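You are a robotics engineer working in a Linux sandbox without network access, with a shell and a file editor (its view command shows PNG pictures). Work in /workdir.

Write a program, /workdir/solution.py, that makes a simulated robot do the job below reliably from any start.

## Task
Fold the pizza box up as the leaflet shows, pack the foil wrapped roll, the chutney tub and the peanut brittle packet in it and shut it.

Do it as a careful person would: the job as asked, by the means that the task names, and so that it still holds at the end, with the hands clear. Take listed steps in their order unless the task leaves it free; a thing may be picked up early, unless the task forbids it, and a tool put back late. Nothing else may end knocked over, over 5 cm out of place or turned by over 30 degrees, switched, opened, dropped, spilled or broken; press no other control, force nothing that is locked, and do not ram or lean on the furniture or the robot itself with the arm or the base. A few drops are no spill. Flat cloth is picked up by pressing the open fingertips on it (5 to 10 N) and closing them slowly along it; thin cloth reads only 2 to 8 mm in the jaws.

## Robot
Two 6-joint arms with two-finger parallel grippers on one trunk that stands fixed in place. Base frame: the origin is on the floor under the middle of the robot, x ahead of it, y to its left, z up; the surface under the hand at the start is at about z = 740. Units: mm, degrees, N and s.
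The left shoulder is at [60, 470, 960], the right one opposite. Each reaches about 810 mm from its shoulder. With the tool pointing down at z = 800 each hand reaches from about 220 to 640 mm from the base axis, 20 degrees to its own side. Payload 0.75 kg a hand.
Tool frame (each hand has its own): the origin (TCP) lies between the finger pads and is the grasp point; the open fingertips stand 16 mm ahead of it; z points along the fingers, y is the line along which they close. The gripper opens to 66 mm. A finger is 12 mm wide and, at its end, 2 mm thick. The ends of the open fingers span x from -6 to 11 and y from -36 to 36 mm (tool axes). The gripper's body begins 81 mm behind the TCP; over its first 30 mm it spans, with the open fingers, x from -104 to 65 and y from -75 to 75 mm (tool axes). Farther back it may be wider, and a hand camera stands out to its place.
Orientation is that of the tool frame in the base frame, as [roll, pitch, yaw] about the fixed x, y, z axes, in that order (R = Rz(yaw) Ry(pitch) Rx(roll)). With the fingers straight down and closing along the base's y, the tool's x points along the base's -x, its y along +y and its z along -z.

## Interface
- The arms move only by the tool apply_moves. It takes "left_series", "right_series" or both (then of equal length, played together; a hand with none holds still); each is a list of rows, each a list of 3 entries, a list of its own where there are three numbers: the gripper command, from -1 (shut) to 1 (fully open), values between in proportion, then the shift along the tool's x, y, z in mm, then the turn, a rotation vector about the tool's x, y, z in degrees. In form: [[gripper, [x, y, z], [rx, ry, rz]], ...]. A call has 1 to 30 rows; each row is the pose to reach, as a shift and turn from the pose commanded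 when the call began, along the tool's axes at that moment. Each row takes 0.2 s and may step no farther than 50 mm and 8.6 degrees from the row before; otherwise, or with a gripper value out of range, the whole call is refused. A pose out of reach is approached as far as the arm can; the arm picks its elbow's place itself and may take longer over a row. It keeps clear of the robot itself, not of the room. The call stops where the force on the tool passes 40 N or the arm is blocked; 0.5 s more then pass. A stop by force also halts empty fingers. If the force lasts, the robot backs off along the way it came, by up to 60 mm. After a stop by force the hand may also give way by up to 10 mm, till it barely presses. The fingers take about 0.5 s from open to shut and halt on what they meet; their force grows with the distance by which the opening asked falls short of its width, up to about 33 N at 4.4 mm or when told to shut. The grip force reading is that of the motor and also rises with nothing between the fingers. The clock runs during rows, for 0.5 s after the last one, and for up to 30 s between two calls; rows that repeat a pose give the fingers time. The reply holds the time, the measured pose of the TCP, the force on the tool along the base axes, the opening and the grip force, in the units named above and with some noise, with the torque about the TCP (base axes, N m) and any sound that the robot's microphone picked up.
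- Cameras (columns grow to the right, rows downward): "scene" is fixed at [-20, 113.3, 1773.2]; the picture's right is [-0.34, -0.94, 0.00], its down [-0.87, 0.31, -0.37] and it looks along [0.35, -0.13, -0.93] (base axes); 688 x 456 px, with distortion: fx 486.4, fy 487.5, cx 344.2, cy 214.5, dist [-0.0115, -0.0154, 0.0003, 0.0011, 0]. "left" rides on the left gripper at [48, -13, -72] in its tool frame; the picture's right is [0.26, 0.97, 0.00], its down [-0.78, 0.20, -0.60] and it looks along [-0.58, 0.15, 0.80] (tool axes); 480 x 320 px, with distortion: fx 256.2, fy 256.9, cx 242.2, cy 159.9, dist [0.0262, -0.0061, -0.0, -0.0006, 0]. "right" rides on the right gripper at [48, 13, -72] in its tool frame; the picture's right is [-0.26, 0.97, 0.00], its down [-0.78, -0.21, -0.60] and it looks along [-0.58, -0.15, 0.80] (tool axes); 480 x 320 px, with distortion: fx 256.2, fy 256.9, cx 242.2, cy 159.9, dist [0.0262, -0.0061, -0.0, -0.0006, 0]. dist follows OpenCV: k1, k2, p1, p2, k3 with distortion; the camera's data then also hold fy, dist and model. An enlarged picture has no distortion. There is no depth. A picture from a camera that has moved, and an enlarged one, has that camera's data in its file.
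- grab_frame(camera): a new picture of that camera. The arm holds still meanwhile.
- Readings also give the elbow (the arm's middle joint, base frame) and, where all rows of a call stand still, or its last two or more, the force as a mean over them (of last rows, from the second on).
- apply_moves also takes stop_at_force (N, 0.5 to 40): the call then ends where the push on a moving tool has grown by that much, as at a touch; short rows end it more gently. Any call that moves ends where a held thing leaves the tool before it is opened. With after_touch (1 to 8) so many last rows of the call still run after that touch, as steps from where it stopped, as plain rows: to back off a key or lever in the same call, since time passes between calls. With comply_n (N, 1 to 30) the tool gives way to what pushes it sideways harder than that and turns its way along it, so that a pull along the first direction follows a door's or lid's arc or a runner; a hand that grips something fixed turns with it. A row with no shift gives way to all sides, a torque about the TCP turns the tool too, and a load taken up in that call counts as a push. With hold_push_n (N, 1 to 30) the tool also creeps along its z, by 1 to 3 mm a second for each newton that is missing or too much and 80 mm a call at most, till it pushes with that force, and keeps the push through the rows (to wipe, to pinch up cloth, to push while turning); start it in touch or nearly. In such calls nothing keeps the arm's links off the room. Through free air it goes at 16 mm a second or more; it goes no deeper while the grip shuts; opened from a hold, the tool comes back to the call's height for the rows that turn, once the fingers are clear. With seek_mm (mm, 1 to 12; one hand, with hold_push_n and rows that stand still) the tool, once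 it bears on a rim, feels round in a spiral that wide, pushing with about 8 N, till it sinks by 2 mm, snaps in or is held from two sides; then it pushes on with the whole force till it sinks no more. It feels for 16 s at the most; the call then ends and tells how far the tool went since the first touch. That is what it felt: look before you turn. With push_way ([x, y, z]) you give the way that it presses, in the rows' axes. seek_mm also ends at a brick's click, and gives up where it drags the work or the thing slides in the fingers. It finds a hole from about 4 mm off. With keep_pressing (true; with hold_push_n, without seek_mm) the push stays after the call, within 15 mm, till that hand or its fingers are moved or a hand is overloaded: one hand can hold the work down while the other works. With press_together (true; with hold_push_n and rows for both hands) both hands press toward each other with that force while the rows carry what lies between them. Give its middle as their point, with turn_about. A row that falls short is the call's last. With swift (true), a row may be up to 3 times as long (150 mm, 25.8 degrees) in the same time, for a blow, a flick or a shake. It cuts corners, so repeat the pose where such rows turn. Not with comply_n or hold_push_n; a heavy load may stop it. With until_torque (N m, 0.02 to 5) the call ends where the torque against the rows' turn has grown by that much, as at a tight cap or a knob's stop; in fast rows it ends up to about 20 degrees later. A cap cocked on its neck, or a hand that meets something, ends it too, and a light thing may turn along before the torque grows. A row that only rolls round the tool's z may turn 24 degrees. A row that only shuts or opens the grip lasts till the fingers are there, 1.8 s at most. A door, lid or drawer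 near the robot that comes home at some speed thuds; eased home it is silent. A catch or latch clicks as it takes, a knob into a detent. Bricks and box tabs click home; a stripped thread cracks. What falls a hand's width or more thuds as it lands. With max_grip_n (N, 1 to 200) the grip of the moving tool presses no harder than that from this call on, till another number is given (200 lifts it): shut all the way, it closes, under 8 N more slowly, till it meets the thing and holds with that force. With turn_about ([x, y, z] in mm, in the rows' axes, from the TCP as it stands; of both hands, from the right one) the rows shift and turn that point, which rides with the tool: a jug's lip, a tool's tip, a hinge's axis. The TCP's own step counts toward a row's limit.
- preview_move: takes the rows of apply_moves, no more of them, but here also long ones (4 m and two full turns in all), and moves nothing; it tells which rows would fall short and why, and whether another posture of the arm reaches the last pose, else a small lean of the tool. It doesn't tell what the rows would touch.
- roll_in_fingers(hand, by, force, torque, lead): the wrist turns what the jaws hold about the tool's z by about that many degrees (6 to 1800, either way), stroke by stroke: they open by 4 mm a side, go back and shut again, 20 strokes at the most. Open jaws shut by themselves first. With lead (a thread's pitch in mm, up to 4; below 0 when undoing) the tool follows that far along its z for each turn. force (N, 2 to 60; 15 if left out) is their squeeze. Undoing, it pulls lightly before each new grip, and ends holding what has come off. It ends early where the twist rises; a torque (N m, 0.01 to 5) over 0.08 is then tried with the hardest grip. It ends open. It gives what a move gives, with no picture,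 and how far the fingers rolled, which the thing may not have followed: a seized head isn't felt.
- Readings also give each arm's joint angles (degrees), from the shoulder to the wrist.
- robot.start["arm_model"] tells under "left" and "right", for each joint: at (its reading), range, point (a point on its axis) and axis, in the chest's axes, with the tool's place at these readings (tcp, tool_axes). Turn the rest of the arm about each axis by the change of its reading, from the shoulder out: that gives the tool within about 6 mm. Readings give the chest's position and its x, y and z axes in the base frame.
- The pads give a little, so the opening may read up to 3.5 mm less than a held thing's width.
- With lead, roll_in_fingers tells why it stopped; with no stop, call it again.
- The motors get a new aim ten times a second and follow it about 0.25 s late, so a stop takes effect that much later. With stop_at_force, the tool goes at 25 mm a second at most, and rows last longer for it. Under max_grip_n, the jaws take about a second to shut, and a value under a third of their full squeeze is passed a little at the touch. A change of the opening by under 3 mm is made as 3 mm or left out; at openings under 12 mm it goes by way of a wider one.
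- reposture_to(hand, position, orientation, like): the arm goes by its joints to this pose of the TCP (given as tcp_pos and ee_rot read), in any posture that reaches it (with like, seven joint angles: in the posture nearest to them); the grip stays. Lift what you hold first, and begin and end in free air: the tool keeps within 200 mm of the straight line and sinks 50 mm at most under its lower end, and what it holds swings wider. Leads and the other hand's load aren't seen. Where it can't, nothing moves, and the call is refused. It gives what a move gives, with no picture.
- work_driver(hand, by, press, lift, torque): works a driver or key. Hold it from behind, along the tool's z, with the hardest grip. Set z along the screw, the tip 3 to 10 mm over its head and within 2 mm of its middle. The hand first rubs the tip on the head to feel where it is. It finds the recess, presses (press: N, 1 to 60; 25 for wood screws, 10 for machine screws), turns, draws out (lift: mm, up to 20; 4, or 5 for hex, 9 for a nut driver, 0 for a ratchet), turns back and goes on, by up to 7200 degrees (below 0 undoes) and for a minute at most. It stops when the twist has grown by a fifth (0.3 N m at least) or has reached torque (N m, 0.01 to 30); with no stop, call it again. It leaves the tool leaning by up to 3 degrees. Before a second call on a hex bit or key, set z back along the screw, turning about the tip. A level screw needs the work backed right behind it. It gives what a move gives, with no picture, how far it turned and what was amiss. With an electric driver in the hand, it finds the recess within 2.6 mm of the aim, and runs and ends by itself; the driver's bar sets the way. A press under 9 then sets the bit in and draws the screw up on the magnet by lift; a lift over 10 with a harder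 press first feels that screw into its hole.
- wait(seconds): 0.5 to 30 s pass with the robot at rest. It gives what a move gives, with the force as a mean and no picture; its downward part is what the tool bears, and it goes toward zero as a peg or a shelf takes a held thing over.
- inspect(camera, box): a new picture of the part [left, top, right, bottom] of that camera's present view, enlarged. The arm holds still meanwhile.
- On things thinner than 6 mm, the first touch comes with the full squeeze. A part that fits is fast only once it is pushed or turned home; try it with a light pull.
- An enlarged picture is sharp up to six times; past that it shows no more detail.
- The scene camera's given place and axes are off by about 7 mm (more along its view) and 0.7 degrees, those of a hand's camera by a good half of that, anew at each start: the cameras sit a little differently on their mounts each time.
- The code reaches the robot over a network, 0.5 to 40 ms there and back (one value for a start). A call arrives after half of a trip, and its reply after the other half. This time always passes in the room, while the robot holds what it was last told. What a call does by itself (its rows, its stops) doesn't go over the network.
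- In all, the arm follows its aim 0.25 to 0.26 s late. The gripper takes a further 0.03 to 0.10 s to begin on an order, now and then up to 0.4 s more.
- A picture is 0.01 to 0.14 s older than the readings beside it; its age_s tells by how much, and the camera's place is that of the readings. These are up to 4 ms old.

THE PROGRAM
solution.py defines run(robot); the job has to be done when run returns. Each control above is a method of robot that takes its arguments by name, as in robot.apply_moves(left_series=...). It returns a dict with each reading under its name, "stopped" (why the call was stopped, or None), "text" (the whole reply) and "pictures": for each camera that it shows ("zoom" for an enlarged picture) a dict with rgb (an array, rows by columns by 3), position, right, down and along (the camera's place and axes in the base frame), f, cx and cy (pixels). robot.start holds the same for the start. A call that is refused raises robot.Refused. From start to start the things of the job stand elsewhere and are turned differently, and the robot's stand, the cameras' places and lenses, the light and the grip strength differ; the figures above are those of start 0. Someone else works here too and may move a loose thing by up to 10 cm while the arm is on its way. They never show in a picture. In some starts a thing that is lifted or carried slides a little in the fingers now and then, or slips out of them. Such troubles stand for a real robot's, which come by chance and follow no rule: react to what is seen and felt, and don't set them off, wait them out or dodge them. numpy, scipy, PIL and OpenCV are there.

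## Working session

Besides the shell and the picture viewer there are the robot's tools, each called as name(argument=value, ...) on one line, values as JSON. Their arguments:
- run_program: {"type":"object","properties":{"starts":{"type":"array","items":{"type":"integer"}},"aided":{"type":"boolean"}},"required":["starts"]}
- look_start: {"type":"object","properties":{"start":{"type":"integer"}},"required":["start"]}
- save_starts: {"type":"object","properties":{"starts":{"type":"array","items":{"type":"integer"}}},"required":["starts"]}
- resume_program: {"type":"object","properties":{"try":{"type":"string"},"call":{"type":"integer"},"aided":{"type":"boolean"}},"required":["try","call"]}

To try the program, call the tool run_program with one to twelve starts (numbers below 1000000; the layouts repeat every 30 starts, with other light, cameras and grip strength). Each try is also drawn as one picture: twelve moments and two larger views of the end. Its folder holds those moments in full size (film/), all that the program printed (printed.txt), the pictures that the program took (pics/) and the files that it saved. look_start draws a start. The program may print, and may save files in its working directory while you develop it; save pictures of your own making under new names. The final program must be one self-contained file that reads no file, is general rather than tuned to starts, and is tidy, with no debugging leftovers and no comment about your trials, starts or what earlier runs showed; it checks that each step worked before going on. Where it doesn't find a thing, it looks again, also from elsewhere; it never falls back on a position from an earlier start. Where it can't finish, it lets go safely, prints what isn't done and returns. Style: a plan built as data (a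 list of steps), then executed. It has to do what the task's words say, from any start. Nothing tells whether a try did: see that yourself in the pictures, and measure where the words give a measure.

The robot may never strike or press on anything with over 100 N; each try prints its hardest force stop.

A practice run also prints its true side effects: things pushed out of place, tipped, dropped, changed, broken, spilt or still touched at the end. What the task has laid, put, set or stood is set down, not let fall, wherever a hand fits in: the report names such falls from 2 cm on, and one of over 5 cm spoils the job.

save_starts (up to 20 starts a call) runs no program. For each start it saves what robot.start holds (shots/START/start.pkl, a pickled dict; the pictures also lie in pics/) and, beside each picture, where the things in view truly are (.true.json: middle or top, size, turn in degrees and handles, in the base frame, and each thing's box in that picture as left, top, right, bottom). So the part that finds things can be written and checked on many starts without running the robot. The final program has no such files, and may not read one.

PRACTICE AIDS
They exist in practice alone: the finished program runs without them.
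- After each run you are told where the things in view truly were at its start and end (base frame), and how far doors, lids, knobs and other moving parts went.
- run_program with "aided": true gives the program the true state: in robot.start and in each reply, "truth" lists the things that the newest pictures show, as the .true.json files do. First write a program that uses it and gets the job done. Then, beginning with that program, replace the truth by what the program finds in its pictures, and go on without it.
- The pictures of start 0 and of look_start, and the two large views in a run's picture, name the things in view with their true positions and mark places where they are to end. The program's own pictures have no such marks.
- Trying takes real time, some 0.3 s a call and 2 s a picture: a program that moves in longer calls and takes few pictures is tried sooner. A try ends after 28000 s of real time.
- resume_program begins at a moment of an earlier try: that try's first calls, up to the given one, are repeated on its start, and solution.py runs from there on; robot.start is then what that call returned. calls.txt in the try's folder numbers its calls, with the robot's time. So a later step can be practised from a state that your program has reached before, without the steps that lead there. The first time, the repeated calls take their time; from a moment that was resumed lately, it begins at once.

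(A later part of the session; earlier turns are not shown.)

View /workdir/tmp/a.png

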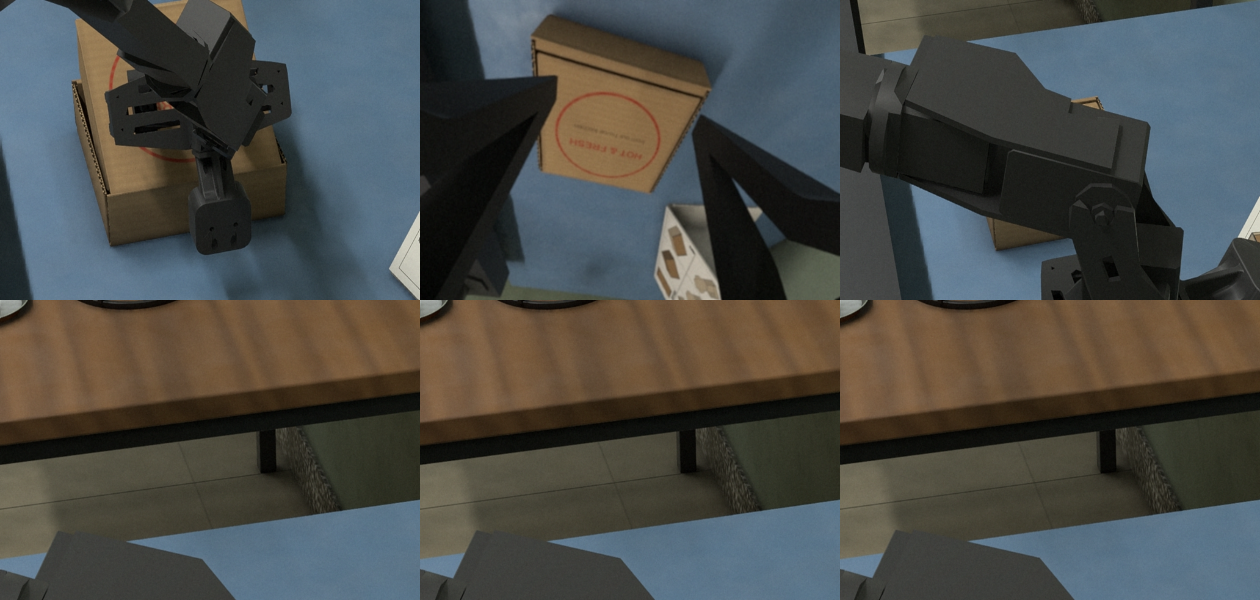

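```bash
cd /workdir && wc -l src/*.py solution.py && cat src/a_geom.py
```

```text
   233 src/a_geom.py
   452 src/b_vision.py
   273 src/c_motion.py
   419 src/d_fold.py
   134 src/dev.py
   580 src/e_job.py
  1916 solution.py
  4007 total
"""Folds a pizza box from its flat blank, packs three items in it and shuts it.

A model of the blank is fitted to the pictures. The fit gives the box's pose, the angle of every crease and the errors
of the cameras and the arms. PLAN, at the end, lists the steps; each is checked and, if need be, tried again.
Units: mm, degrees and N.
"""
import re
from collections import namedtuple
from itertools import product

import cv2
import numpy as np
from scipy.ndimage import map_coordinates
from scipy.spatial import cKDTree
from scipy.spatial.transform import Rotation

TABLE = 740.0
CARD = 2.8
HANDS = ("left", "right")
TIP = np.array([2.5, 0.0, 16.0])      # middle of the shut fingertips, tool frame
JAW = 66.0


class Trouble(Exception):
    """A step cannot be finished."""


class OutOfReach(Trouble):
    """An arm falls short of a pose. `remedy` is the way in which the work had better be shifted."""

    def __init__(self, text, remedy):
        super().__init__(text)
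        self.remedy = remedy


# ---------------------------------------------------------------- poses

def vec(*a):
    return np.array(a, float)


def unit(v):
    return np.asarray(v, float) / np.linalg.norm(v)


def rodrigues(v):
    return cv2.Rodrigues(np.asarray(v, float))[0]


def rotvec(R):
    return Rotation.from_matrix(R).as_rotvec()


def spin(axis, degrees):
    return rodrigues(np.radians(degrees) * unit(axis))


def pose(p=(0, 0, 0), R=np.eye(3)):
    T = np.eye(4)
    T[:3, :3], T[:3, 3] = R, p
    return T


def nudge(x):
    """Pose from a shift and a rotation vector."""
    return pose(x[:3], rodrigues(x[3:6]))


def hinge(point, axis, degrees):
    R = spin(axis, degrees)
    return pose(point - R @ point, R)


def apply(T, P):
    return np.asarray(P, float) @ T[:3, :3].T + T[:3, 3]


def aim(along, camera_side):
    """Tool axes with the fingers pointing `along` and the hand's camera toward `camera_side`."""
    z = unit(along)
    x = unit(camera_side - z * (z @ camera_side))
    return np.c_[x, np.cross(z, x), z]


def blend(A, B, t):
    turn = rodrigues(t * rotvec(A[:3, :3].T @ B[:3, :3]))
    return pose(A[:3, 3] + t * (B[:3, 3] - A[:3, 3]), A[:3, :3] @ turn)


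def gap(A, B):
    """Distance (mm) and angle (degrees) between two poses."""
    return np.linalg.norm(A[:3, 3] - B[:3, 3]), np.degrees(np.linalg.norm(rotvec(A[:3, :3].T @ B[:3, :3])))


X, Y, Z = np.eye(3)
DOWN = aim(-Z, -X)
inv = np.linalg.inv


# ---------------------------------------------------------------- the blank
# Box frame: origin under the middle of the floor panel, y toward the front wall, z up.

def both_halves(half):
    return half + [(-x, y) for x, y in half[::-1]]


def make_panels():
    """name -> (parent, point on the crease, crease axis, outline when flat)"""
    panels = {
        "floor": (None, None, None, both_halves([(81.5, -86.5), (81.5, 86.5)])),
        "front": ("floor", (0, 86.5), X, both_halves([(81.5, 86.5), (82.7, 93), (82.7, 137.6)])),
        "top": ("front", (0, 137.6), X, both_halves([(78.5, 137.6), (78.5, 144.3)])),
        "inner": ("top", (0, 144.3), X, both_halves(
            [(78.5, 144.3), (75.5, 192), (62, 192), (60, 195), (30, 195), (28, 192)])),
        "back": ("floor", (0, -86.5), -X, both_halves([(81, -137.7), (81, -86.5)])),
        "lid": ("back", (0, -137.7), -X, both_halves([(77, -300), (77, -137.7)])),
        "flap": ("lid", (0, -300), -X, both_halves([(60, -343), (71.5, -300)])),
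    }
    side = [(81.5, -83.2), (132, -83.2), (132, 83.2), (81.5, 83.2)]
    ear = [(84.7, 83.2), (130.2, 83.2), (130.2, 121), (120.2, 142), (84.7, 142)]
    wing = [(77, -293), (119.6, -277), (119.6, -191), (111, -175), (101, -160), (92, -150.5), (84, -145.5), (77, -144)]
    for s, name in SIDES.items():
        def put(points, sy=1):
            return [(s * x, sy * y) for x, y in points][::s * sy]
        panels[name + " side"] = ("floor", (s * 81.5, 0), -s * Y, put(side))
        panels[name + " front ear"] = (name + " side", (0, 83.2), X, put(ear))
        panels[name + " back ear"] = (name + " side", (0, -83.2), -X, put(ear, -1))
        panels[name + " wing"] = ("lid", (s * 77, 0), -s * Y, put(wing))
    return panels


SIDES = {1: "far", -1: "near"}
PANELS = make_panels()
CREASES = list(PANELS)[1:]
SLOTS = [[(s * x, y) for x, y in [(26.5, 77), (26.5, 81.5), (63, 81.5), (63, 77)]][::s] for s in SIDES]


def panel_poses(angles):
    """Where each flat panel has gone, in the box frame, at these crease angles."""
    poses = {"floor": np.eye(4)}
    for name in CREASES:
        parent, point, axis, _ = PANELS[name]
        poses[name] = poses[parent] @ hinge(vec(*point, CARD / 2), axis, angles.get(name, 0.0))
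    return poses


def carried_by(name, crease):
    return name is not None and (name == crease or carried_by(PANELS[name][0], crease))


def sample_edges():
    points, tangents, owners = [], [], []
    for i, (name, panel) in enumerate(PANELS.items()):
        for outline in [panel[3]] + (SLOTS if name == "floor" else []):
            outline = np.array(outline, float)
            for a, b in zip(outline, np.roll(outline, -1, 0)):
                n = max(1, int(np.linalg.norm(b - a) / 1.5))
                for z in (0, CARD):
                    points += [[*(a + (k + 0.5) / n * (b - a)), z] for k in range(n)]
                    tangents += [[*unit(b - a), 0]] * n
                    owners += [i] * n
    return np.array(points), np.array(tangents), np.array(owners)


EDGE_POINTS, EDGE_TANGENTS, EDGE_OWNERS = sample_edges()
CARRIED = np.array([[carried_by(name, crease) for crease in CREASES] for name in PANELS])


# ---------------------------------------------------------------- the arms

class Chain:
    """Kinematics of one arm; joint angles in degrees."""
    USED = [0, 1, 3, 4, 5, 6]
    GIVE = vec(0.2, 0.15, 0.1, 0.57, 0.33, 0.5)             # degrees per N m
    FRICTION = vec(0.13, 0.12, 0.19, 0.19, 0.18, 0.15)      # degrees
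    FRICTION_PER_LOAD = vec(0, 0.095, 0.07, 0, 0, 0)

    def __init__(self, model, chest):
        def pick(key):
            return np.array(model[key], float)[self.USED]
        self.zero, self.range = pick("at"), pick("range")
        self.points = pick("point") + chest
        self.axes = np.array([unit(a) for a in pick("axis")])
        self.tool = pose(model["tcp"] + chest, Rotation.from_matrix(np.transpose(model["tool_axes"])).as_matrix())

    def forward(self, q):
        """Tool pose, and a point on and the direction of each joint axis."""
        T, points, axes = np.eye(4), [], []
        for point, axis, angle in zip(self.points, self.axes, q - self.zero):
            points.append(apply(T, point))
            axes.append(T[:3, :3] @ axis)
            T = T @ hinge(point, axis, angle)
        return T @ self.tool, np.array(points), np.array(axes)

    def solve(self, goal, q):
        """Joint angles near q that reach the goal, or None."""
        q = np.array(q, float)
        for _ in range(40):
            T, points, axes = self.forward(q)
            miss = np.r_[goal[:3, 3] - T[:3, 3], 200 * cv2.Rodrigues(goal[:3, :3] @ T[:3, :3].T)[0].ravel()]
            if np.linalg.norm(miss) < 0.05:
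                return q
            J = np.r_[np.cross(axes, T[:3, 3] - points).T, 200 * axes.T]
            step = np.linalg.solve(J.T @ J + 10 * np.eye(6), J.T @ miss)
            q += np.degrees(step * min(1, 0.3 / np.abs(step).max()))
        return None

    def lag(self, q, push):
        """Degrees by which each joint gives under the arm's weight and a push (N) of the fingertips,
        and by which friction holds it back."""
        T, points, axes = self.forward(q)
        loads = [(points[1:3].mean(0), -7.8 * Z), (points[2:4].mean(0), -4.9 * Z), (points[3:5].mean(0), -3.9 * Z),
                 (points[4] + 100 * T[:3, 2], -6.6 * Z), (apply(T, TIP), -push)]
        torque = vec(*(sum(np.cross(at - points[j], force) @ axes[j] for at, force in loads[max(j - 1, 0):]) / 1000
                       for j in range(6)))
        return self.GIVE * torque, self.FRICTION + self.FRICTION_PER_LOAD * np.abs(torque)

    def natural(self, goal):
        """A first guess at the elbow-up posture for a goal."""
        reach = apply(goal, (0, 0, -200)) - self.points[1]
        start = self.points[4] - self.points[1]
        swing = np.degrees(np.arctan2(np.cross(start, reach)[2], start[:2] @ reach[:2])) * self.axes[0][2]
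        q = vec(self.zero[0] + swing, 30, 85, 0, 65, 0)
        T, _, axes = self.forward(q)
        q[5] = np.degrees(np.arctan2(np.cross(T[:3, 0], goal[:3, 0]) @ axes[5], T[:3, 0] @ goal[:3, 0]))
        return q

    def margin(self, q):
        """Degrees left to the nearest joint limit or to a straight elbow."""
        if q is None:
            return -90.0
        return min((q - self.range[:, 0]).min(), (self.range[:, 1] - q).min(), q[2] - 20)
```

```bash
cd /workdir && cat src/b_vision.py
```

```text
# ---------------------------------------------------------------- pictures

def sample(image, uv):
    return map_coordinates(image, uv.T[::-1], order=1, mode="nearest")


def is_table(warmth, green, light):
    return (warmth < 0.2) & (light > -0.8)


def is_card(warmth, green, light):
    return (warmth > 0.6) & (warmth < 1.4) & (green < 0.17) & (light > -1.1)


def is_yellow(warmth, green, light):
    return (warmth > 1.0) & (green > 0.17)


def is_green(warmth, green, light):
    return (warmth < 1.0) & (green > 0.27) & (light > -0.45)


def is_pale(warmth, green, light):
    return (warmth > 0.24) & (warmth < 0.62) & (np.abs(green) < 0.15) & (light > -0.35)


ROOM = np.array([[140.0, 780.0], [-800.0, 600.0]])      # x and y range of the maps


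def cells(points, step):
    """Column and row of points in a map."""
    return ((np.asarray(points)[..., :2] - ROOM[:, 0]) / step)[..., ::-1]


def places(mask, step):
    return np.argwhere(mask) * step + ROOM[:, 0]


def disc(radius):
    return cv2.getStructuringElement(cv2.MORPH_ELLIPSE, (2 * int(radius) + 1,) * 2)


def blobs(mask, opening, closing):
    """The filled patches of a mask, as contours."""
    mask = cv2.morphologyEx(mask.astype(np.uint8), cv2.MORPH_CLOSE, disc(closing))
    mask = cv2.morphologyEx(mask, cv2.MORPH_OPEN, disc(opening))
    return cv2.findContours(mask, cv2.RETR_EXTERNAL, cv2.CHAIN_APPROX_NONE)[0]


class View:
    """One picture with its camera's data. Colours are taken as log ratios to the table's blue, which is free of the
    camera's cast; edge points are kept undistorted, about the picture's centre."""

    def __init__(self, camera, picture):
        self.camera, self.rgb, self.f = camera, picture["rgb"], picture["f"]
        self.K = np.array([[self.f, 0, picture["cx"]], [0, picture.get("fy", self.f), picture["cy"]], [0, 0, 1.0]])
        self.dist = np.array(picture.get("dist", np.zeros(5)), float)
        axes = np.c_[picture["right"], picture["down"], picture["along"]]
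        self.given = pose(picture["position"], Rotation.from_matrix(axes).as_matrix())
        self.smooth = cv2.GaussianBlur(self.rgb.astype(np.float32), (0, 0), 0.7) + 8
        red, green, blue = np.log(self.smooth).transpose(2, 0, 1)
        tones = np.dstack([red - blue, green - (red + blue) / 2, green])
        lit = tones[green > np.percentile(green, 80) - 0.7]
        table = np.median(lit[lit[:, 0] < np.percentile(lit[:, 0], 3) + 0.15], axis=0)
        self.tones = tones - table
        self.tones[(self.smooth.max(2) > 252) & (self.smooth.min(2) > 200)] = 0.4, 0, 0.8      # blown out: white
        self.tint = self.smooth[..., 0] - self.smooth[..., 2] * np.exp(table[0] + 0.4)
        self.q = self.width = self.outline = None

    def ideal(self, uv):
        if not len(uv):
            return np.zeros((0, 2))
        return cv2.undistortPoints(np.asarray(uv, float).reshape(-1, 1, 2), self.K, self.dist).reshape(-1, 2) * self.f

    def pixels(self, in_camera):
        points = np.asarray(in_camera, float).reshape(-1, 1, 3)
        return cv2.projectPoints(points, np.zeros(3), np.zeros(3), self.K, self.dist)[0].reshape(-1, 2)

    def card_outline(self):
        """Points where brown card borders on the blue table, with outward normals."""
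        tint, found = self.tint, []
        for across, (a, b) in enumerate(((tint[:-1], tint[1:]), (tint[:, :-1], tint[:, 1:]))):
            v, u = np.nonzero(a * b < 0)
            t = a[v, u] / (a[v, u] - b[v, u])
            found.append(np.c_[u + t * across, v + t * (1 - across)])
        uv = np.vstack(found)
        gy, gx = np.gradient(cv2.GaussianBlur(np.clip(self.tones[..., 0], 0, 0.8), (0, 0), 1.2))
        n = -np.c_[sample(gx, uv), sample(gy, uv)]
        n /= np.linalg.norm(n, axis=1)[:, None] + 1e-9

        def tones(depth):
            return [sample(tone, uv - depth * n) for tone in self.tones.transpose(2, 0, 1)]

        good = (is_card(*tones(2)) | is_card(*tones(3.5))) & (is_table(*tones(-2)) | is_table(*tones(-3.5)))
        good &= ~is_yellow(*tones(5))
        return self.ideal(uv[good]), n[good]

    def from_above(self, eye, height, step):
        """The tones on a level plane, as maps over x and y; not-a-number where the picture doesn't reach."""
        x, y = np.meshgrid(*(np.arange(low, high, step) for low, high in ROOM), indexing="ij")
        P = apply(inv(eye), np.dstack([x, y, np.full(x.shape, height)]))
        xy = P[..., :2] / np.maximum(P[..., 2:], 1)
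        r2 = np.square(xy).sum(2, keepdims=True)
        uv = xy * (1 + self.dist[0] * r2 + self.dist[1] * r2 ** 2) * np.diag(self.K)[:2] + self.K[:2, 2]
        uv = np.where(r2 < 2, uv, -9).astype(np.float32)
        maps = cv2.remap(self.tones, uv, None, cv2.INTER_LINEAR, borderValue=(np.nan,) * 3)
        return maps.transpose(2, 0, 1)

    def dark_outline(self):
        """Points where something black borders on anything lighter, with outward normals."""
        light = self.smooth.sum(2)
        level = np.log(light)
        v, u = np.nonzero(cv2.Canny(np.clip((level - 3) * 60, 0, 255).astype(np.uint8), 25, 60, L2gradient=True))
        gy, gx = np.gradient(level)
        uv, n = np.c_[u, v].astype(float), np.c_[gx[v, u], gy[v, u]]
        n /= np.linalg.norm(n, axis=1)[:, None] + 1e-9
        dark, bright = sample(light, uv - 4 * n), sample(light, uv + 4 * n)
        good = (bright > 1.6 * dark) & (dark < 0.5 * np.percentile(light, 85))
        uv, n, half = uv[good], n[good], (dark + bright)[good] / 2
        for _ in range(3):
            slope = np.maximum(sample(light, uv + n / 2) - sample(light, uv - n / 2), 1)
            uv = uv + n * np.clip((half - sample(light, uv)) / slope, -1, 1)[:, None]
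        return self.ideal(uv), n


def project_edges(points, tangents, f):
    """Ideal pixels and picture normals of edge points given in the camera's frame."""
    xy = points[:, :2] / np.maximum(points[:, 2:], 1)
    way = tangents[:, :2] - xy * tangents[:, 2:]
    way /= np.linalg.norm(way, axis=1)[:, None] + 1e-9
    return xy * f, np.c_[way[:, 1], -way[:, 0]]


def finger_edges(width):
    """Points and tangents along the outline of both fingertips, tool frame."""
    points, tangents = [], []
    for s in (1, -1):
        y = width / 2 + 0.1
        for a, b in (((7.2, y + 2.86, 16), (13.5, y + 14.9, -14)), ((-1.5, y, 16), (6.5, y, 16)),
                     ((-2.3, y, 16), (-14.5, y + 3.5, -19))):
            a, b = vec(*a) * (1, s, 1), vec(*b) * (1, s, 1)
            points += [a + t * (b - a) for t in np.linspace(0.08, 0.92, 25)]
            tangents += [b - a] * 25
    return np.array(points), np.array(tangents)


def placed_edges(poses, which=slice(None)):
    T = np.array(list(poses.values()))[EDGE_OWNERS[which]]
    points = np.einsum("nij,nj->ni", T[:, :3, :3], EDGE_POINTS[which]) + T[:, :3, 3]
    return points, np.einsum("nij,nj->ni", T[:, :3, :3], EDGE_TANGENTS[which])


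def silhouette(view, poses):
    """Edge points on the box's outer outline: indices, ideal pixels, outward normals. Poses: camera frame."""
    points, tangents = placed_edges(poses)
    xy, n = project_edges(points, tangents, view.f)
    border = 80
    origin = view.K[:2, 2] + border
    mask = np.zeros([2 * (size + 2 * border) for size in view.rgb.shape[:2]], np.uint8)

    def corners(name, outline, heights):
        P = apply(poses[name], [(x, y, z) for z in heights for x, y in outline])
        return ((P[:, :2] / np.maximum(P[:, 2:], 10) * view.f + origin) * 32).clip(-1e7, 1e7).astype(np.int32)

    for name, panel in PANELS.items():
        if name == "inner":
            for z in (0, CARD / 2, CARD):
                cv2.fillPoly(mask, [corners(name, panel[3], [z])], 1, shift=4)
        else:
            cv2.fillConvexPoly(mask, cv2.convexHull(corners(name, panel[3], (0, CARD))), 1, shift=4)
        for slot in SLOTS if name == "floor" else ():
            cv2.fillConvexPoly(mask, corners(name, slot, [CARD / 2]), 0, shift=4)

    def bare(p):
        u, v = np.round((p + origin) * 2).clip(-1, 1e6).astype(int).T
        inside = (u >= 0) & (v >= 0) & (u < mask.shape[1]) & (v < mask.shape[0])
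        return inside & (mask[v * inside, u * inside] == 0)

    ahead, behind = bare(xy + n), bare(xy - n)
    which = np.nonzero((ahead != behind) & (points[:, 2] > 15))[0]
    return which, xy[which], np.where(ahead[:, None], n, -n)[which]


def pair(xy, n, other_xy, other_n, radius):
    """For each edge point the nearest like-facing other one, and whether it is near enough."""
    weight = 2 * radius + 3
    far, nearest = cKDTree(np.c_[other_xy, weight * other_n]).query(np.c_[xy, weight * n])
    return nearest, far < 2.5 * radius + 3


def pixel_slopes(points, n, f):
    """How far an edge moves along its normal for each mm that its point moves in the camera's frame."""
    return np.c_[n, -(n * points[:, :2]).sum(1) / points[:, 2]] * f / points[:, 2:]


GOOD_FIT = 0.6      # share of an outline that has to match


class Belief:
    """Joint estimate, with covariance, of the arms' and cameras' errors, the box's pose and its crease angles."""
    JOINTS = {"left": slice(0, 6), "right": slice(6, 12)}
    FOOT = {"left": slice(12, 18), "right": slice(18, 24)}
    MOUNT = {"left": slice(24, 30), "right": slice(30, 36), "scene": slice(36, 42)}
    BOX = slice(42, 48)
    FOLDS = slice(48, 48 + len(CREASES))
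    JITTER = slice(FOLDS.stop, FOLDS.stop + 6)

    def __init__(self, chains):
        self.chains = chains
        self.x = np.zeros(self.JITTER.stop)
        joints, foot = [1.0, 1.0, 1.2, 2.5, 2.5, 2.5], [1.5] * 3 + [0.003] * 3
        mount, scene = [3, 3, 6] + [0.005] * 3, [6, 6, 12] + [0.012] * 3
        spread = joints * 2 + foot * 2 + mount * 2 + scene + [1] * 6 + [0.1] * len(CREASES) + [1] * 6
        self.P = np.diag(np.square(spread))

    def reset(self, part, value, spread):
        """Forget what is known about a part of the state and start it anew."""
        self.x[part] = value
        self.P[part, :] = 0
        self.P[:, part] = 0
        self.P[part, part] = np.diag(np.square(np.broadcast_to(spread, self.x[part].shape)))

    def put(self, box):
        """The box should have come to this pose."""
        self.reset(self.BOX, [*box[:3, 3], 0, 0, np.arctan2(box[1, 0], box[0, 0])], [10, 10, 0.2, 1e-3, 1e-3, 0.05])

    def loosen(self, shift, turn):
        """The box may have slid on the table."""
        self.P[self.BOX, self.BOX] += np.diag(np.square([shift, shift, 0, 0, 0, np.radians(turn)]))

    def expect(self, crease, angle, spread):
        i = self.FOLDS.start + CREASES.index(crease)
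        self.reset(slice(i, i + 1), angle, spread)

    @property
    def box(self):
        b = self.x[self.BOX]
        return pose(b[:3], rodrigues([b[3], b[4], 0]) @ rodrigues(b[5] * Z))

    @property
    def angles(self):
        return dict(zip(CREASES, self.x[self.FOLDS]))

    def outline(self):
        poses = panel_poses(self.angles)
        return np.vstack([apply(self.box @ poses[name], [(x, y, 0) for x, y in PANELS[name][3]]) for name in PANELS])

    def foot(self, hand):
        shoulder = pose(self.chains[hand].points[1])
        return shoulder @ nudge(self.x[self.FOOT[hand]]) @ inv(shoulder)

    def correction(self, hand, q):
        """Turns a pose as read at joint readings q into the true one."""
        chain = self.chains[hand]
        return self.foot(hand) @ chain.forward(q + self.x[self.JOINTS[hand]])[0] @ inv(chain.forward(q)[0])

    def joints_for(self, hand, goal, q):
        """Joint readings near q at which the tool truly stands at the goal, or None."""
        offsets = self.x[self.JOINTS[hand]]
        true = self.chains[hand].solve(inv(self.foot(hand)) @ goal, q + offsets)
        return None if true is None else true - offsets

    def eye(self, view):
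        """True pose of the camera that took a picture."""
        T = view.given @ nudge(self.x[self.MOUNT[view.camera]]) @ nudge(self.x[self.JITTER])
        return T if view.camera == "scene" else self.correction(view.camera, view.q) @ T

    def eye_slopes(self, view):
        """Shift and turn of the camera, in its own axes, for each entry of the state."""
        G = np.zeros((6, len(self.x)))
        G[:, self.MOUNT[view.camera]] = G[:, self.JITTER] = np.eye(6)
        if view.camera != "scene":
            T = self.eye(view)
            _, points, axes = self.chains[view.camera].forward(view.q)
            back = np.kron(np.eye(2), T[:3, :3].T)
            G[:, self.JOINTS[view.camera]] = back @ np.radians(np.c_[np.cross(axes, T[:3, 3] - points), axes]).T
            lever = np.cross(np.eye(3), T[:3, 3] - points[1]).T
            G[:, self.FOOT[view.camera]] = back @ np.block([[np.eye(3), lever], [np.zeros((3, 3)), np.eye(3)]])
        return G

    def refine(self, measure, radii, offset=0.0):
        """Robust Gauss-Newton update, begun at an offset; measure(radius) gives misses (px), their slopes and noise."""
        x0, prior, H = self.x.copy(), inv(self.P), None
        self.x = x0 + offset
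        for radius in radii:
            miss, J, noise = measure(radius)
            if len(miss) < 12:
                self.x = x0
                return np.zeros(0)
            w = 1 / (1 + (2 * miss / radius) ** 2) / np.maximum(noise, 2 * radius) ** 2
            H = J.T @ (J * w[:, None]) + prior
            self.x = self.x - np.linalg.solve(H, J.T @ (w * miss) + prior @ (self.x - x0))
        self.P = inv(H)
        return miss

    def see_fingers(self, view, tool):
        """Learn how a hand's camera sits on its mount from its own fingertips.
        tool: the tool's nominal pose in the camera's frame."""
        seen, facing = view.dark_outline()
        if len(seen) < 50:
            return 0.0
        points, tangents = finger_edges(view.width)
        middles = np.c_[np.full(len(points), 2), np.sign(points[:, 1]) * (view.width / 2 + 3), np.zeros(len(points))]

        def measure(radius):
            T = inv(nudge(self.x[self.MOUNT[view.camera]])) @ tool
            P = apply(T, points)
            xy, n = project_edges(P, tangents @ T[:3, :3].T, view.f)
            n *= np.sign(((xy - project_edges(apply(T, middles), P, view.f)[0]) * n).sum(1))[:, None]
            nearest, good = pair(xy, n, seen, facing, radius)
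            slopes = pixel_slopes(P, n, view.f)
            J = np.zeros((len(P), len(self.x)))
            J[:, self.MOUNT[view.camera]] = -np.c_[slopes, np.cross(P, slopes)]
            return ((xy - seen[nearest]) * n).sum(1)[good], J[good], 3.0

        before, results = (self.x, self.P), []
        for shift in product((0, -4, 4), (0, -4, 4), (0, -9, 9)):
            (self.x, self.P), offset = before, np.zeros(len(self.x))
            offset[self.MOUNT[view.camera]][:3] = shift
            miss = self.refine(measure, (15, 10, 6, 4, 2, 1.5, 1.5), offset)
            results.append((np.sum(np.abs(miss) < 0.8) / len(points), self.x, self.P))
        fit, *after = max(results, key=lambda result: result[0])
        self.x, self.P = after if fit > GOOD_FIT else before
        return fit

    def find_box(self, view, turns):
        """Look for the box all over the table, turned by any of these angles; start anew there if it has moved."""
        step, size, eye = 4.0, 110, self.eye(view)
        tones = view.from_above(eye, TABLE, step)
        evidence = is_card(*tones).astype(np.float32) - is_table(*tones)
        poses, found = panel_poses(self.angles), []
        for turn in turns:
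            box, stencil = self.box @ pose(R=spin(Z, turn)), np.zeros((2 * size + 1,) * 2, np.uint8)
            for name, panel in PANELS.items():
                P = apply(box @ poses[name], [(x, y, CARD) for x, y in panel[3]]) - eye[:3, 3]
                P = P * (TABLE - eye[2, 3]) / P[:, 2:] + eye[:3, 3] - box[:3, 3]
                cv2.fillPoly(stencil, [np.round(16 * (P[:, 1::-1] / step + size)).astype(np.int32)], 1, shift=4)
            weights = 2.0 * stencil - cv2.dilate(stencil, disc(5))
            score = cv2.filter2D(evidence, -1, weights, borderType=cv2.BORDER_CONSTANT) / np.abs(weights).sum()
            found.append((score.max(), *places(score == score.max(), step)[0], turn))
            if turn == 0:
                here = sample(cv2.dilate(score, disc(2)), cells([box[:3, 3]], step))[0]
        best, x, y, turn = max(found)
        if best > here + 0.02:
            self.put(pose((x, y, TABLE), self.box[:3, :3] @ spin(Z, turn)))
        return best

    def near_box(self, view, seen, facing):
        """Those edge points whose rays pass near the box."""
        eye, corners = inv(self.box) @ self.eye(view), apply(inv(self.box), self.outline())
        rays = np.c_[seen / view.f, np.ones(len(seen))] @ eye[:3, :3].T
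        near = np.zeros(len(seen), bool)
        for height in np.linspace(0, corners[:, 2].max(), 4):
            P = eye[:3, 3] + rays * (height - eye[2, 3]) / np.minimum(rays[:, 2:], -1e-3)
            near |= np.all((P > corners.min(0) - 50) & (P < corners.max(0) + 50), axis=1)
        return seen[near], facing[near]

    def see_box(self, view, reach):
        """Fit the box to a picture, searching `reach` mm wide. Gives the share of the outline that fits."""
        view.outline = view.outline or self.near_box(view, *view.card_outline())
        seen, facing = view.outline
        if len(seen) < 30:
            return 0.0
        self.reset(self.JITTER, 0, [0.01] * 3 + [1e-5] * 3 if view.camera == "scene" else [0.5] * 3 + [0.003] * 3)
        scale = view.f / np.linalg.norm(self.eye(view)[:3, 3] - self.box[:3, 3])
        G = self.eye_slopes(view)

        def measure(radius):
            world = inv(self.eye(view))
            box = world @ self.box
            poses = {name: box @ T for name, T in panel_poses(self.angles).items()}
            which, xy, n = silhouette(view, poses)
            if len(which) < 12:
                return [], None, None
            nearest, good = pair(seen, facing, xy, n, radius)
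            which, xy, n = which[nearest[good]], xy[nearest[good]], n[nearest[good]]
            P = placed_edges(poses, which)[0]
            slopes = pixel_slopes(P, n, view.f)
            J = -np.c_[slopes, np.cross(P, slopes)] @ G
            J[:, self.BOX] = np.c_[slopes @ world[:3, :3], np.cross(P - box[:3, 3], slopes) @ world[:3, :3]]
            for i, crease in enumerate(CREASES):
                _, point, axis, _ = PANELS[crease]
                swing = np.cross(poses[crease][:3, :3] @ axis, P - apply(poses[crease], (*point, CARD / 2)))
                J[:, self.FOLDS.start + i] = np.radians((swing * slopes).sum(1)) * CARRIED[EDGE_OWNERS[which], i]
            return ((xy - seen[good]) * n).sum(1), J, 3.0 * max(1, scale)

        radii = [r for r in reach * scale * 0.7 ** np.arange(14) if r > 1.5] + [1.5] * 3
        miss = self.refine(measure, radii)
        return np.sum(np.abs(miss) < max(1.2, scale)) / len(seen)


# ---------------------------------------------------------------- the items

# An item: its size, and the colour, height, length and breadth of the patch by which it is known.
Item = namedtuple("Item", "name size colour level patch")
ROLL = Item("foil wrapped roll", (115, 36, 24), is_pale, 22, (112, 32))
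TUB = Item("chutney tub", (50, 50, 24), is_green, 24, (34, 34))
PACKET = Item("peanut brittle packet", (75, 40, 18), is_yellow, 9, (75, 40))
ITEMS = ROLL, TUB, PACKET


def spot(item, view, eye, roughly=False, near=None):
    """Pose of an item's foot, its length along x, or None if it is not wholly in the picture. Roughly, it may also
    lie askew or be partly hidden. near: a pose at whose height and in whose neighbourhood alone it is sought."""
    step, found, foot = 1.5, [], TABLE if near is None else near[2, 3]
    tones = view.from_above(eye, foot + item.level, step)
    mask = item.colour(*tones)
    if item is ROLL:
        mask &= cv2.dilate(cv2.erode(is_green(*tones).astype(np.uint8), disc(2)), disc(11)) == 0
    if item is PACKET:
        glare = (tones[2] > 0.4) & (tones[0] > 0.2)
        mask |= glare & (cv2.dilate(cv2.erode(mask.astype(np.uint8), disc(1)), disc(10)) > 0)
    for contour in blobs(mask, 3 if item is ROLL else 1, 3 if item is TUB else 1):
        m = cv2.moments(contour if item is ROLL else cv2.convexHull(contour))
        if m["m00"] < 50:
            continue
        middle = vec(m["m01"], m["m10"]) / m["m00"] * step + ROOM[:, 0]
        if near is not None and np.linalg.norm(middle - near[:2, 3]) > 70:
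            continue
        spread = np.array([[m["mu02"], m["mu11"]], [m["mu11"], m["mu20"]]]) / m["m00"] * step ** 2
        if item is PACKET:
            smear = item.size[2] * (middle - eye[:2, 3]) / (eye[2, 3] - TABLE)
            spread -= np.outer(smear, smear) / 8
        sizes, axes = np.linalg.eigh(spread)
        sizes = np.sqrt(np.abs(sizes[::-1]) * (16 if item is TUB else 12)) + step
        misfit = np.max(np.abs(sizes - item.patch) / (5 + 0.08 * np.array(item.patch)))
        if misfit < 3 if roughly else misfit < 1 and in_plain_view(contour, tones, 9 if item is TUB else 4):
            found.append((misfit, *middle, np.degrees(np.arctan2(axes[1, 1], axes[0, 1]))))
    if not found:
        return None
    _, x, y, turn = min(found)
    return pose((x, y, foot), spin(Z, 0 if item is TUB else turn))


def in_plain_view(contour, tones, distance):
    """Whether a patch lies on table or card, with no arm or picture's edge across it."""
    patch = cv2.drawContours(np.zeros(tones[0].shape, np.uint8), [contour], 0, 1, -1)
    around = tones[:, cv2.dilate(patch, disc(distance + 2)) > cv2.dilate(patch, disc(distance))]
    return np.mean((around[0] < 0.22) | (around[0] > 0.58) | (around[1] > 0.15)) > 0.8


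def leaflet_points(view, eye):
    """Where the leaflet hides the table."""
    step = 4.0
    tones = view.from_above(eye, TABLE, step)
    mask = np.zeros(tones[0].shape, np.uint8)
    for contour in blobs(is_pale(*tones) & (tones[2] > 0.2), 2, 1):
        if cv2.contourArea(contour) * step ** 2 > 8000:
            cv2.drawContours(mask, [contour], 0, 1)
    points = places(mask, step)
    return points[points[:, 0] > 400]
```

```bash
cd /workdir && cat src/c_motion.py
```

```text
# ---------------------------------------------------------------- the robot

# A waypoint: tool pose, jaw opening, push of the fingertips (N); None keeps what was.
To = namedtuple("To", "pose jaw push by_joints", defaults=(None, None, None, False))
FREE = np.zeros(3)
REST = {"left": pose((270, 500, 1000), DOWN), "right": pose((270, -560, 1000), DOWN)}
SIDE = {"left": 1, "right": -1}
OTHER = {"left": "right", "right": "left"}
HULL = np.array([(x, y, z) for xs, ys, zs in (((-20, 20), (-78, 78), (-72, -100)), ((58,), (-25, 25), (-68, -92)),
                                              ((-104,), (-22, 22), (-100, -150)))
                 for x in xs for y in ys for z in zs], float)      # corners of the gripper's body


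def finger(R, point, width=0.0, which=0):
    """Tool pose that puts the inner end of one fingertip (which: +1, -1; 0 for the middle) at a point."""
    return pose(point - R @ (TIP + which * width / 2 * Y), R)


class Arm:
    """What one arm has been told."""

    def __init__(self, chain, q):
        self.chain, self.jaw = chain, JAW
        self.restart(q)
        self.halted(q)

    def restart(self, q):
        """Go on from where the arm stands."""
        self.wanted, self.push, self.way, self.trim = q, FREE, np.zeros(6), np.zeros(6)
        self.aim = q - self.chain.lag(q, FREE)[0]

    def halted(self, q):
        """After a stop the robot commands what holds the arm where it is; that is known only roughly."""
        self.sent, self.rough = self.chain.forward(q - self.chain.lag(q, FREE)[0])[0], True

    def command(self, q, push):
        """The pose to ask for so that the joints come to q in spite of load and friction."""
        give, friction = self.chain.lag(q, push)
        self.way = np.clip(self.way + (q - give - self.aim) / 0.15, -1, 1)
        self.wanted, self.push, self.aim = q, push, q - give
        return self.chain.forward(self.aim + friction * self.way + self.trim)[0]


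class Body:
    """The robot, driven in true coordinates."""

    def __init__(self, robot):
        self.robot, self.reply = robot, robot.start
        chest = np.array(robot.start["chest position"], float)
        self.chains = {h: Chain(robot.start["arm_model"][h], chest) for h in HANDS}
        self.arms = {h: Arm(self.chains[h], self.q(h)) for h in HANDS}
        self.mounts = {h: inv(View(h, robot.start["pictures"][h]).given) @ self.read(h) for h in HANDS}
        for hand in HANDS:
            self.confirm(hand)
        self.belief = Belief(self.chains)
        self.overview = View("scene", robot.start["pictures"]["scene"])
        self.leaflet, self.heard = np.zeros((0, 2)), ""

    def q(self, hand):
        return np.array(self.reply[hand + "_joint angles"], float)[Chain.USED]

    def read(self, hand):
        R = Rotation.from_euler("xyz", self.reply[hand + "_ee_rot"], degrees=True).as_matrix()
        return pose(self.reply[hand + "_tcp_pos"], R)

    def tool(self, hand):
        return self.belief.correction(hand, self.q(hand)) @ self.read(hand)

    def goal(self, hand):
        q = self.arms[hand].wanted
        return self.belief.correction(hand, q) @ self.chains[hand].forward(q)[0]

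    def miss(self, hand):
        """How far the fingertips stand from where they are to be."""
        return apply(self.tool(hand), TIP) - apply(self.goal(hand), TIP)

    def width(self, hand):
        return self.reply[hand + "_grip_width"]

    def posture(self, hand, goal):
        """Joint readings for a goal in the elbow-up posture, or None."""
        q = self.belief.joints_for(hand, goal, self.chains[hand].natural(goal))
        if q is not None:
            q[5] = (q[5] + 180) % 360 - 180
        return q

    def leaflet_foot(self, low, high):
        """The least x that the leaflet takes up between these y."""
        x, y = self.leaflet.T
        return x[(y > low) & (y < high)].min(initial=1000.0)

    def roomy(self, goal):
        """Whether the gripper's body is clear of the table, the robot's plate and shoulders and the leaning leaflet."""
        return all(z > TABLE + 28 and (x > 188 or z > 842) and np.hypot(x - 60, abs(y) - 470) > 140
                   and x < self.leaflet_foot(y - 30, y + 30) + (z - TABLE) / 2 - 10 for x, y, z in apply(goal, HULL))

    def can(self, hand, *goals):
        """Whether the hand can go through these poses."""
        if not all(map(self.roomy, goals)):
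            return False
        q = self.posture(hand, goals[0])
        for goal in goals[1:]:
            if self.chains[hand].margin(q) > 4:
                q = self.belief.joints_for(hand, goal, q)
        return self.chains[hand].margin(q) > 4

    def rows(self, hand, path, pace):
        """Waypoints cut into steps of (joint readings, opening, push)."""
        arm, rows = self.arms[hand], []
        here, q, jaw, push = self.goal(hand), arm.wanted, arm.jaw, arm.push
        for to in path:
            goal, new_jaw, new_push = (old if new is None else new for old, new in zip((here, jaw, push), to))
            far, turn = gap(here, goal)
            far = max(far, np.linalg.norm(new_push - push))
            if to.by_joints:
                arm.trim = np.zeros(6)
                end = self.posture(hand, goal)
                n = 1 if end is None else int(max(far / pace, np.abs(end - q).max() / 5, turn / 5)) + 1
                steps = [end] if end is None else list(np.linspace(q, end, n + 1)[1:])
            else:
                n, steps = int(max(far / pace, turn / min(6, pace / 2))) + 1, []
                for i in range(n):
                    steps.append(q if q is None else self.belief.joints_for(hand, blend(here, goal, (i + 1) / n), q))
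                    q = steps[-1]
            if min(map(arm.chain.margin, steps)) < 0:
                raise OutOfReach(f"the {hand} hand cannot reach {goal[:3, 3].round()}", self.homeward(hand, goal))
            shares = np.arange(1, n + 1) / n
            rows += [(step, jaw + (new_jaw - jaw) * t, push + (new_push - push) * t) for step, t in zip(steps, shares)]
            here, q, jaw, push = goal, steps[-1], new_jaw, new_push
        return rows

    def move(self, paths, pace=30.0, carrying=False, **options):
        """Run the hands' waypoints together. Unless a thing is being carried, card that slips from between the
        fingers is no reason to stop."""
        for h, path in paths.items():
            if path[0].by_joints and self.arms[h].rough:
                self.confirm(h)
        plans = {h: self.rows(h, path, pace) for h, path in paths.items()}
        watch(self, plans)
        still = {h: (arm.sent, arm.jaw) for h, arm in self.arms.items()}
        rows = []
        for i in range(max(map(len, plans.values()))):
            steps = {h: plan[min(i, len(plan) - 1)] for h, plan in plans.items()}
            rows.append({**still, **{h: (self.arms[h].command(q, push), jaw) for h, (q, jaw, push) in steps.items()}})
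        hands, slips = list(plans), 0
        while rows:
            rows = self.in_small_steps(rows)
            done = self.send(hands, rows[:30], options)
            stopped = self.reply["stopped"]
            if stopped:
                hands, slips = HANDS, slips + 1
                for h, arm in self.arms.items():
                    arm.halted(self.q(h))
                if carrying or slips > 8 or "left the tool" not in stopped:
                    for h, arm in self.arms.items():
                        arm.restart(self.q(h))
                    if "out of reach" in stopped:
                        raise OutOfReach(stopped.split(";")[0], X if "robot's body" in stopped else FREE)
                    raise Trouble(stopped.split(";")[0])
            rows = rows[done:]

    def confirm(self, hand):
        """In free air, make the robot's commanded pose exactly the one on record."""
        arm = self.arms[hand]
        turn = Rotation.from_matrix(arm.sent[:3, :3]).as_euler("xyz", degrees=True)
        self.reply = self.robot.reposture_to(hand=hand, position=arm.sent[:3, 3].tolist(), orientation=turn.tolist(),
                                             like=self.reply[hand + "_joint angles"])
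        arm.rough = False

    def in_small_steps(self, rows):
        last, steps = {h: arm.sent for h, arm in self.arms.items()}, []
        for row in rows:
            n = int(max(np.max(np.divide(gap(last[h], row[h][0]), (48, 8.3))) for h in HANDS)) + 1
            steps += [{h: (blend(last[h], row[h][0], (k + 1) / n), row[h][1]) for h in HANDS} for k in range(n)]
            last = {h: row[h][0] for h in HANDS}
        return steps

    def send(self, hands, rows, options):
        """One call of rows; gives how many of them were run."""
        series = {}
        for h in hands:
            arm, series[h + "_series"] = self.arms[h], []
            back = inv(arm.sent)
            for row in rows:
                arm.sent, arm.jaw = row[h]
                step = back @ arm.sent
                grip = float(np.clip(2 * arm.jaw / JAW - 1, -1, 1))
                series[h + "_series"].append([grip, step[:3, 3].tolist(), np.degrees(rotvec(step[:3, :3])).tolist()])
        self.reply = self.robot.apply_moves(**series, **options)
        self.listen()
        short = re.search(r"\w+ hand out of reach.*", self.reply["text"])
        if short and not self.reply["stopped"]:
            self.reply["stopped"] = short[0]
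        if not self.reply["stopped"]:
            return len(rows)
        row = re.search(r"row (\d+)", self.reply["stopped"])
        return int(row[1]) - 1 if row else len(rows) - 1

    def go(self, hand, *path, **options):
        self.move({hand: path}, **options)

    def listen(self):
        self.heard += " ".join(re.findall(r"heard:.*", self.reply["text"]))

    def dwell(self, seconds=6.0):
        self.reply = self.robot.wait(seconds=seconds)
        self.listen()

    def homeward(self, hand, goal):
        return unit((self.chains[hand].points[1] - goal[:3, 3]) * (1, 1, 0))

    def drawn_in(self, hand, goal):
        """A pose shifted toward the shoulder as far as it takes to reach it."""
        options = (pose(shift * self.homeward(hand, goal)) @ goal for shift in range(0, 100, 5))
        return next((T for T in options if self.chains[hand].margin(self.posture(hand, T)) > 1), goal)

    def above(self, hand, goal):
        return self.drawn_in(hand, pose(max(0, TABLE + 160 - goal[2, 3]) * Z) @ goal)

    def reach(self, hand, to, grip=10):
        """Come down to a waypoint from above, with the grip limited to so many N from now on."""
        self.go(hand, To(self.above(hand, to.pose), to.jaw, FREE, True), pace=45, max_grip_n=grip)
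        self.go(hand, to)

    def rest(self, *hands):
        """Take the hands up and out of the scene camera's view of the table."""
        paths = {}
        for hand in hands:
            here = self.goal(hand)
            if gap(here, REST[hand])[0] > 30:
                up = self.above(hand, pose(max(0, TABLE + 150 - here[2, 3]) * SIDE[hand] * Y / 2) @ here)
                paths[hand] = To(up, None, FREE), To(REST[hand], JAW, FREE, True)
        if paths:
            self.move(paths, pace=45)

    def view_from(self, hand, target, R, nearest=200):
        """A picture of a point by a hand's camera, with about these tool axes, from as near as may be; or None."""
        back = np.cross(target - self.chains[hand].points[1], Z)
        for lean, distance in product((0, 12, -12, 24, -24, 36), range(nearest, 400, 30)):
            axes = spin(back, lean) @ R
            goal = pose(target - axes @ (vec(48, 0, -72) + distance * vec(-0.42, 0, 0.91)), axes)
            if goal[2, 3] > TABLE + 95 and self.can(hand, goal):
                try:
                    self.reach(hand, To(goal, JAW))
                except OutOfReach:
                    pass        # the view from where the hand has got to serves as well
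                return self.picture(hand)
        return None

    def settle(self, hand, within=1.2, **options):
        """Work against friction until the hand stands at its goal."""
        arm = self.arms[hand]
        for _ in range(3):
            if np.linalg.norm(self.miss(hand)) < within:
                break
            miss = np.clip(arm.wanted - self.q(hand), -1.5, 1.5)
            arm.trim = np.clip(arm.trim + 0.8 * miss, -0.8, 0.8)
            arm.way = np.where(np.abs(miss) > 0.15, np.sign(miss), arm.way)
            self.go(hand, To(), **options)

    def picture(self, camera):
        view = View(camera, self.robot.grab_frame(camera=camera)["pictures"][camera])
        if camera != "scene":
            view.q, view.width = self.q(camera), self.width(camera)
        return view

    def enlarged(self, points, margin=10):
        """An enlarged scene picture that holds these points."""
        uv = self.overview.pixels(apply(inv(self.belief.eye(self.overview)), points))
        size = self.overview.rgb.shape[1::-1]
        box = np.r_[np.clip(uv.min(0) - margin, 0, np.subtract(size, 40)), np.clip(uv.max(0) + margin, 40, size)]
        return View("scene", self.robot.inspect(camera="scene", box=[int(b) for b in box])["pictures"]["zoom"])
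```

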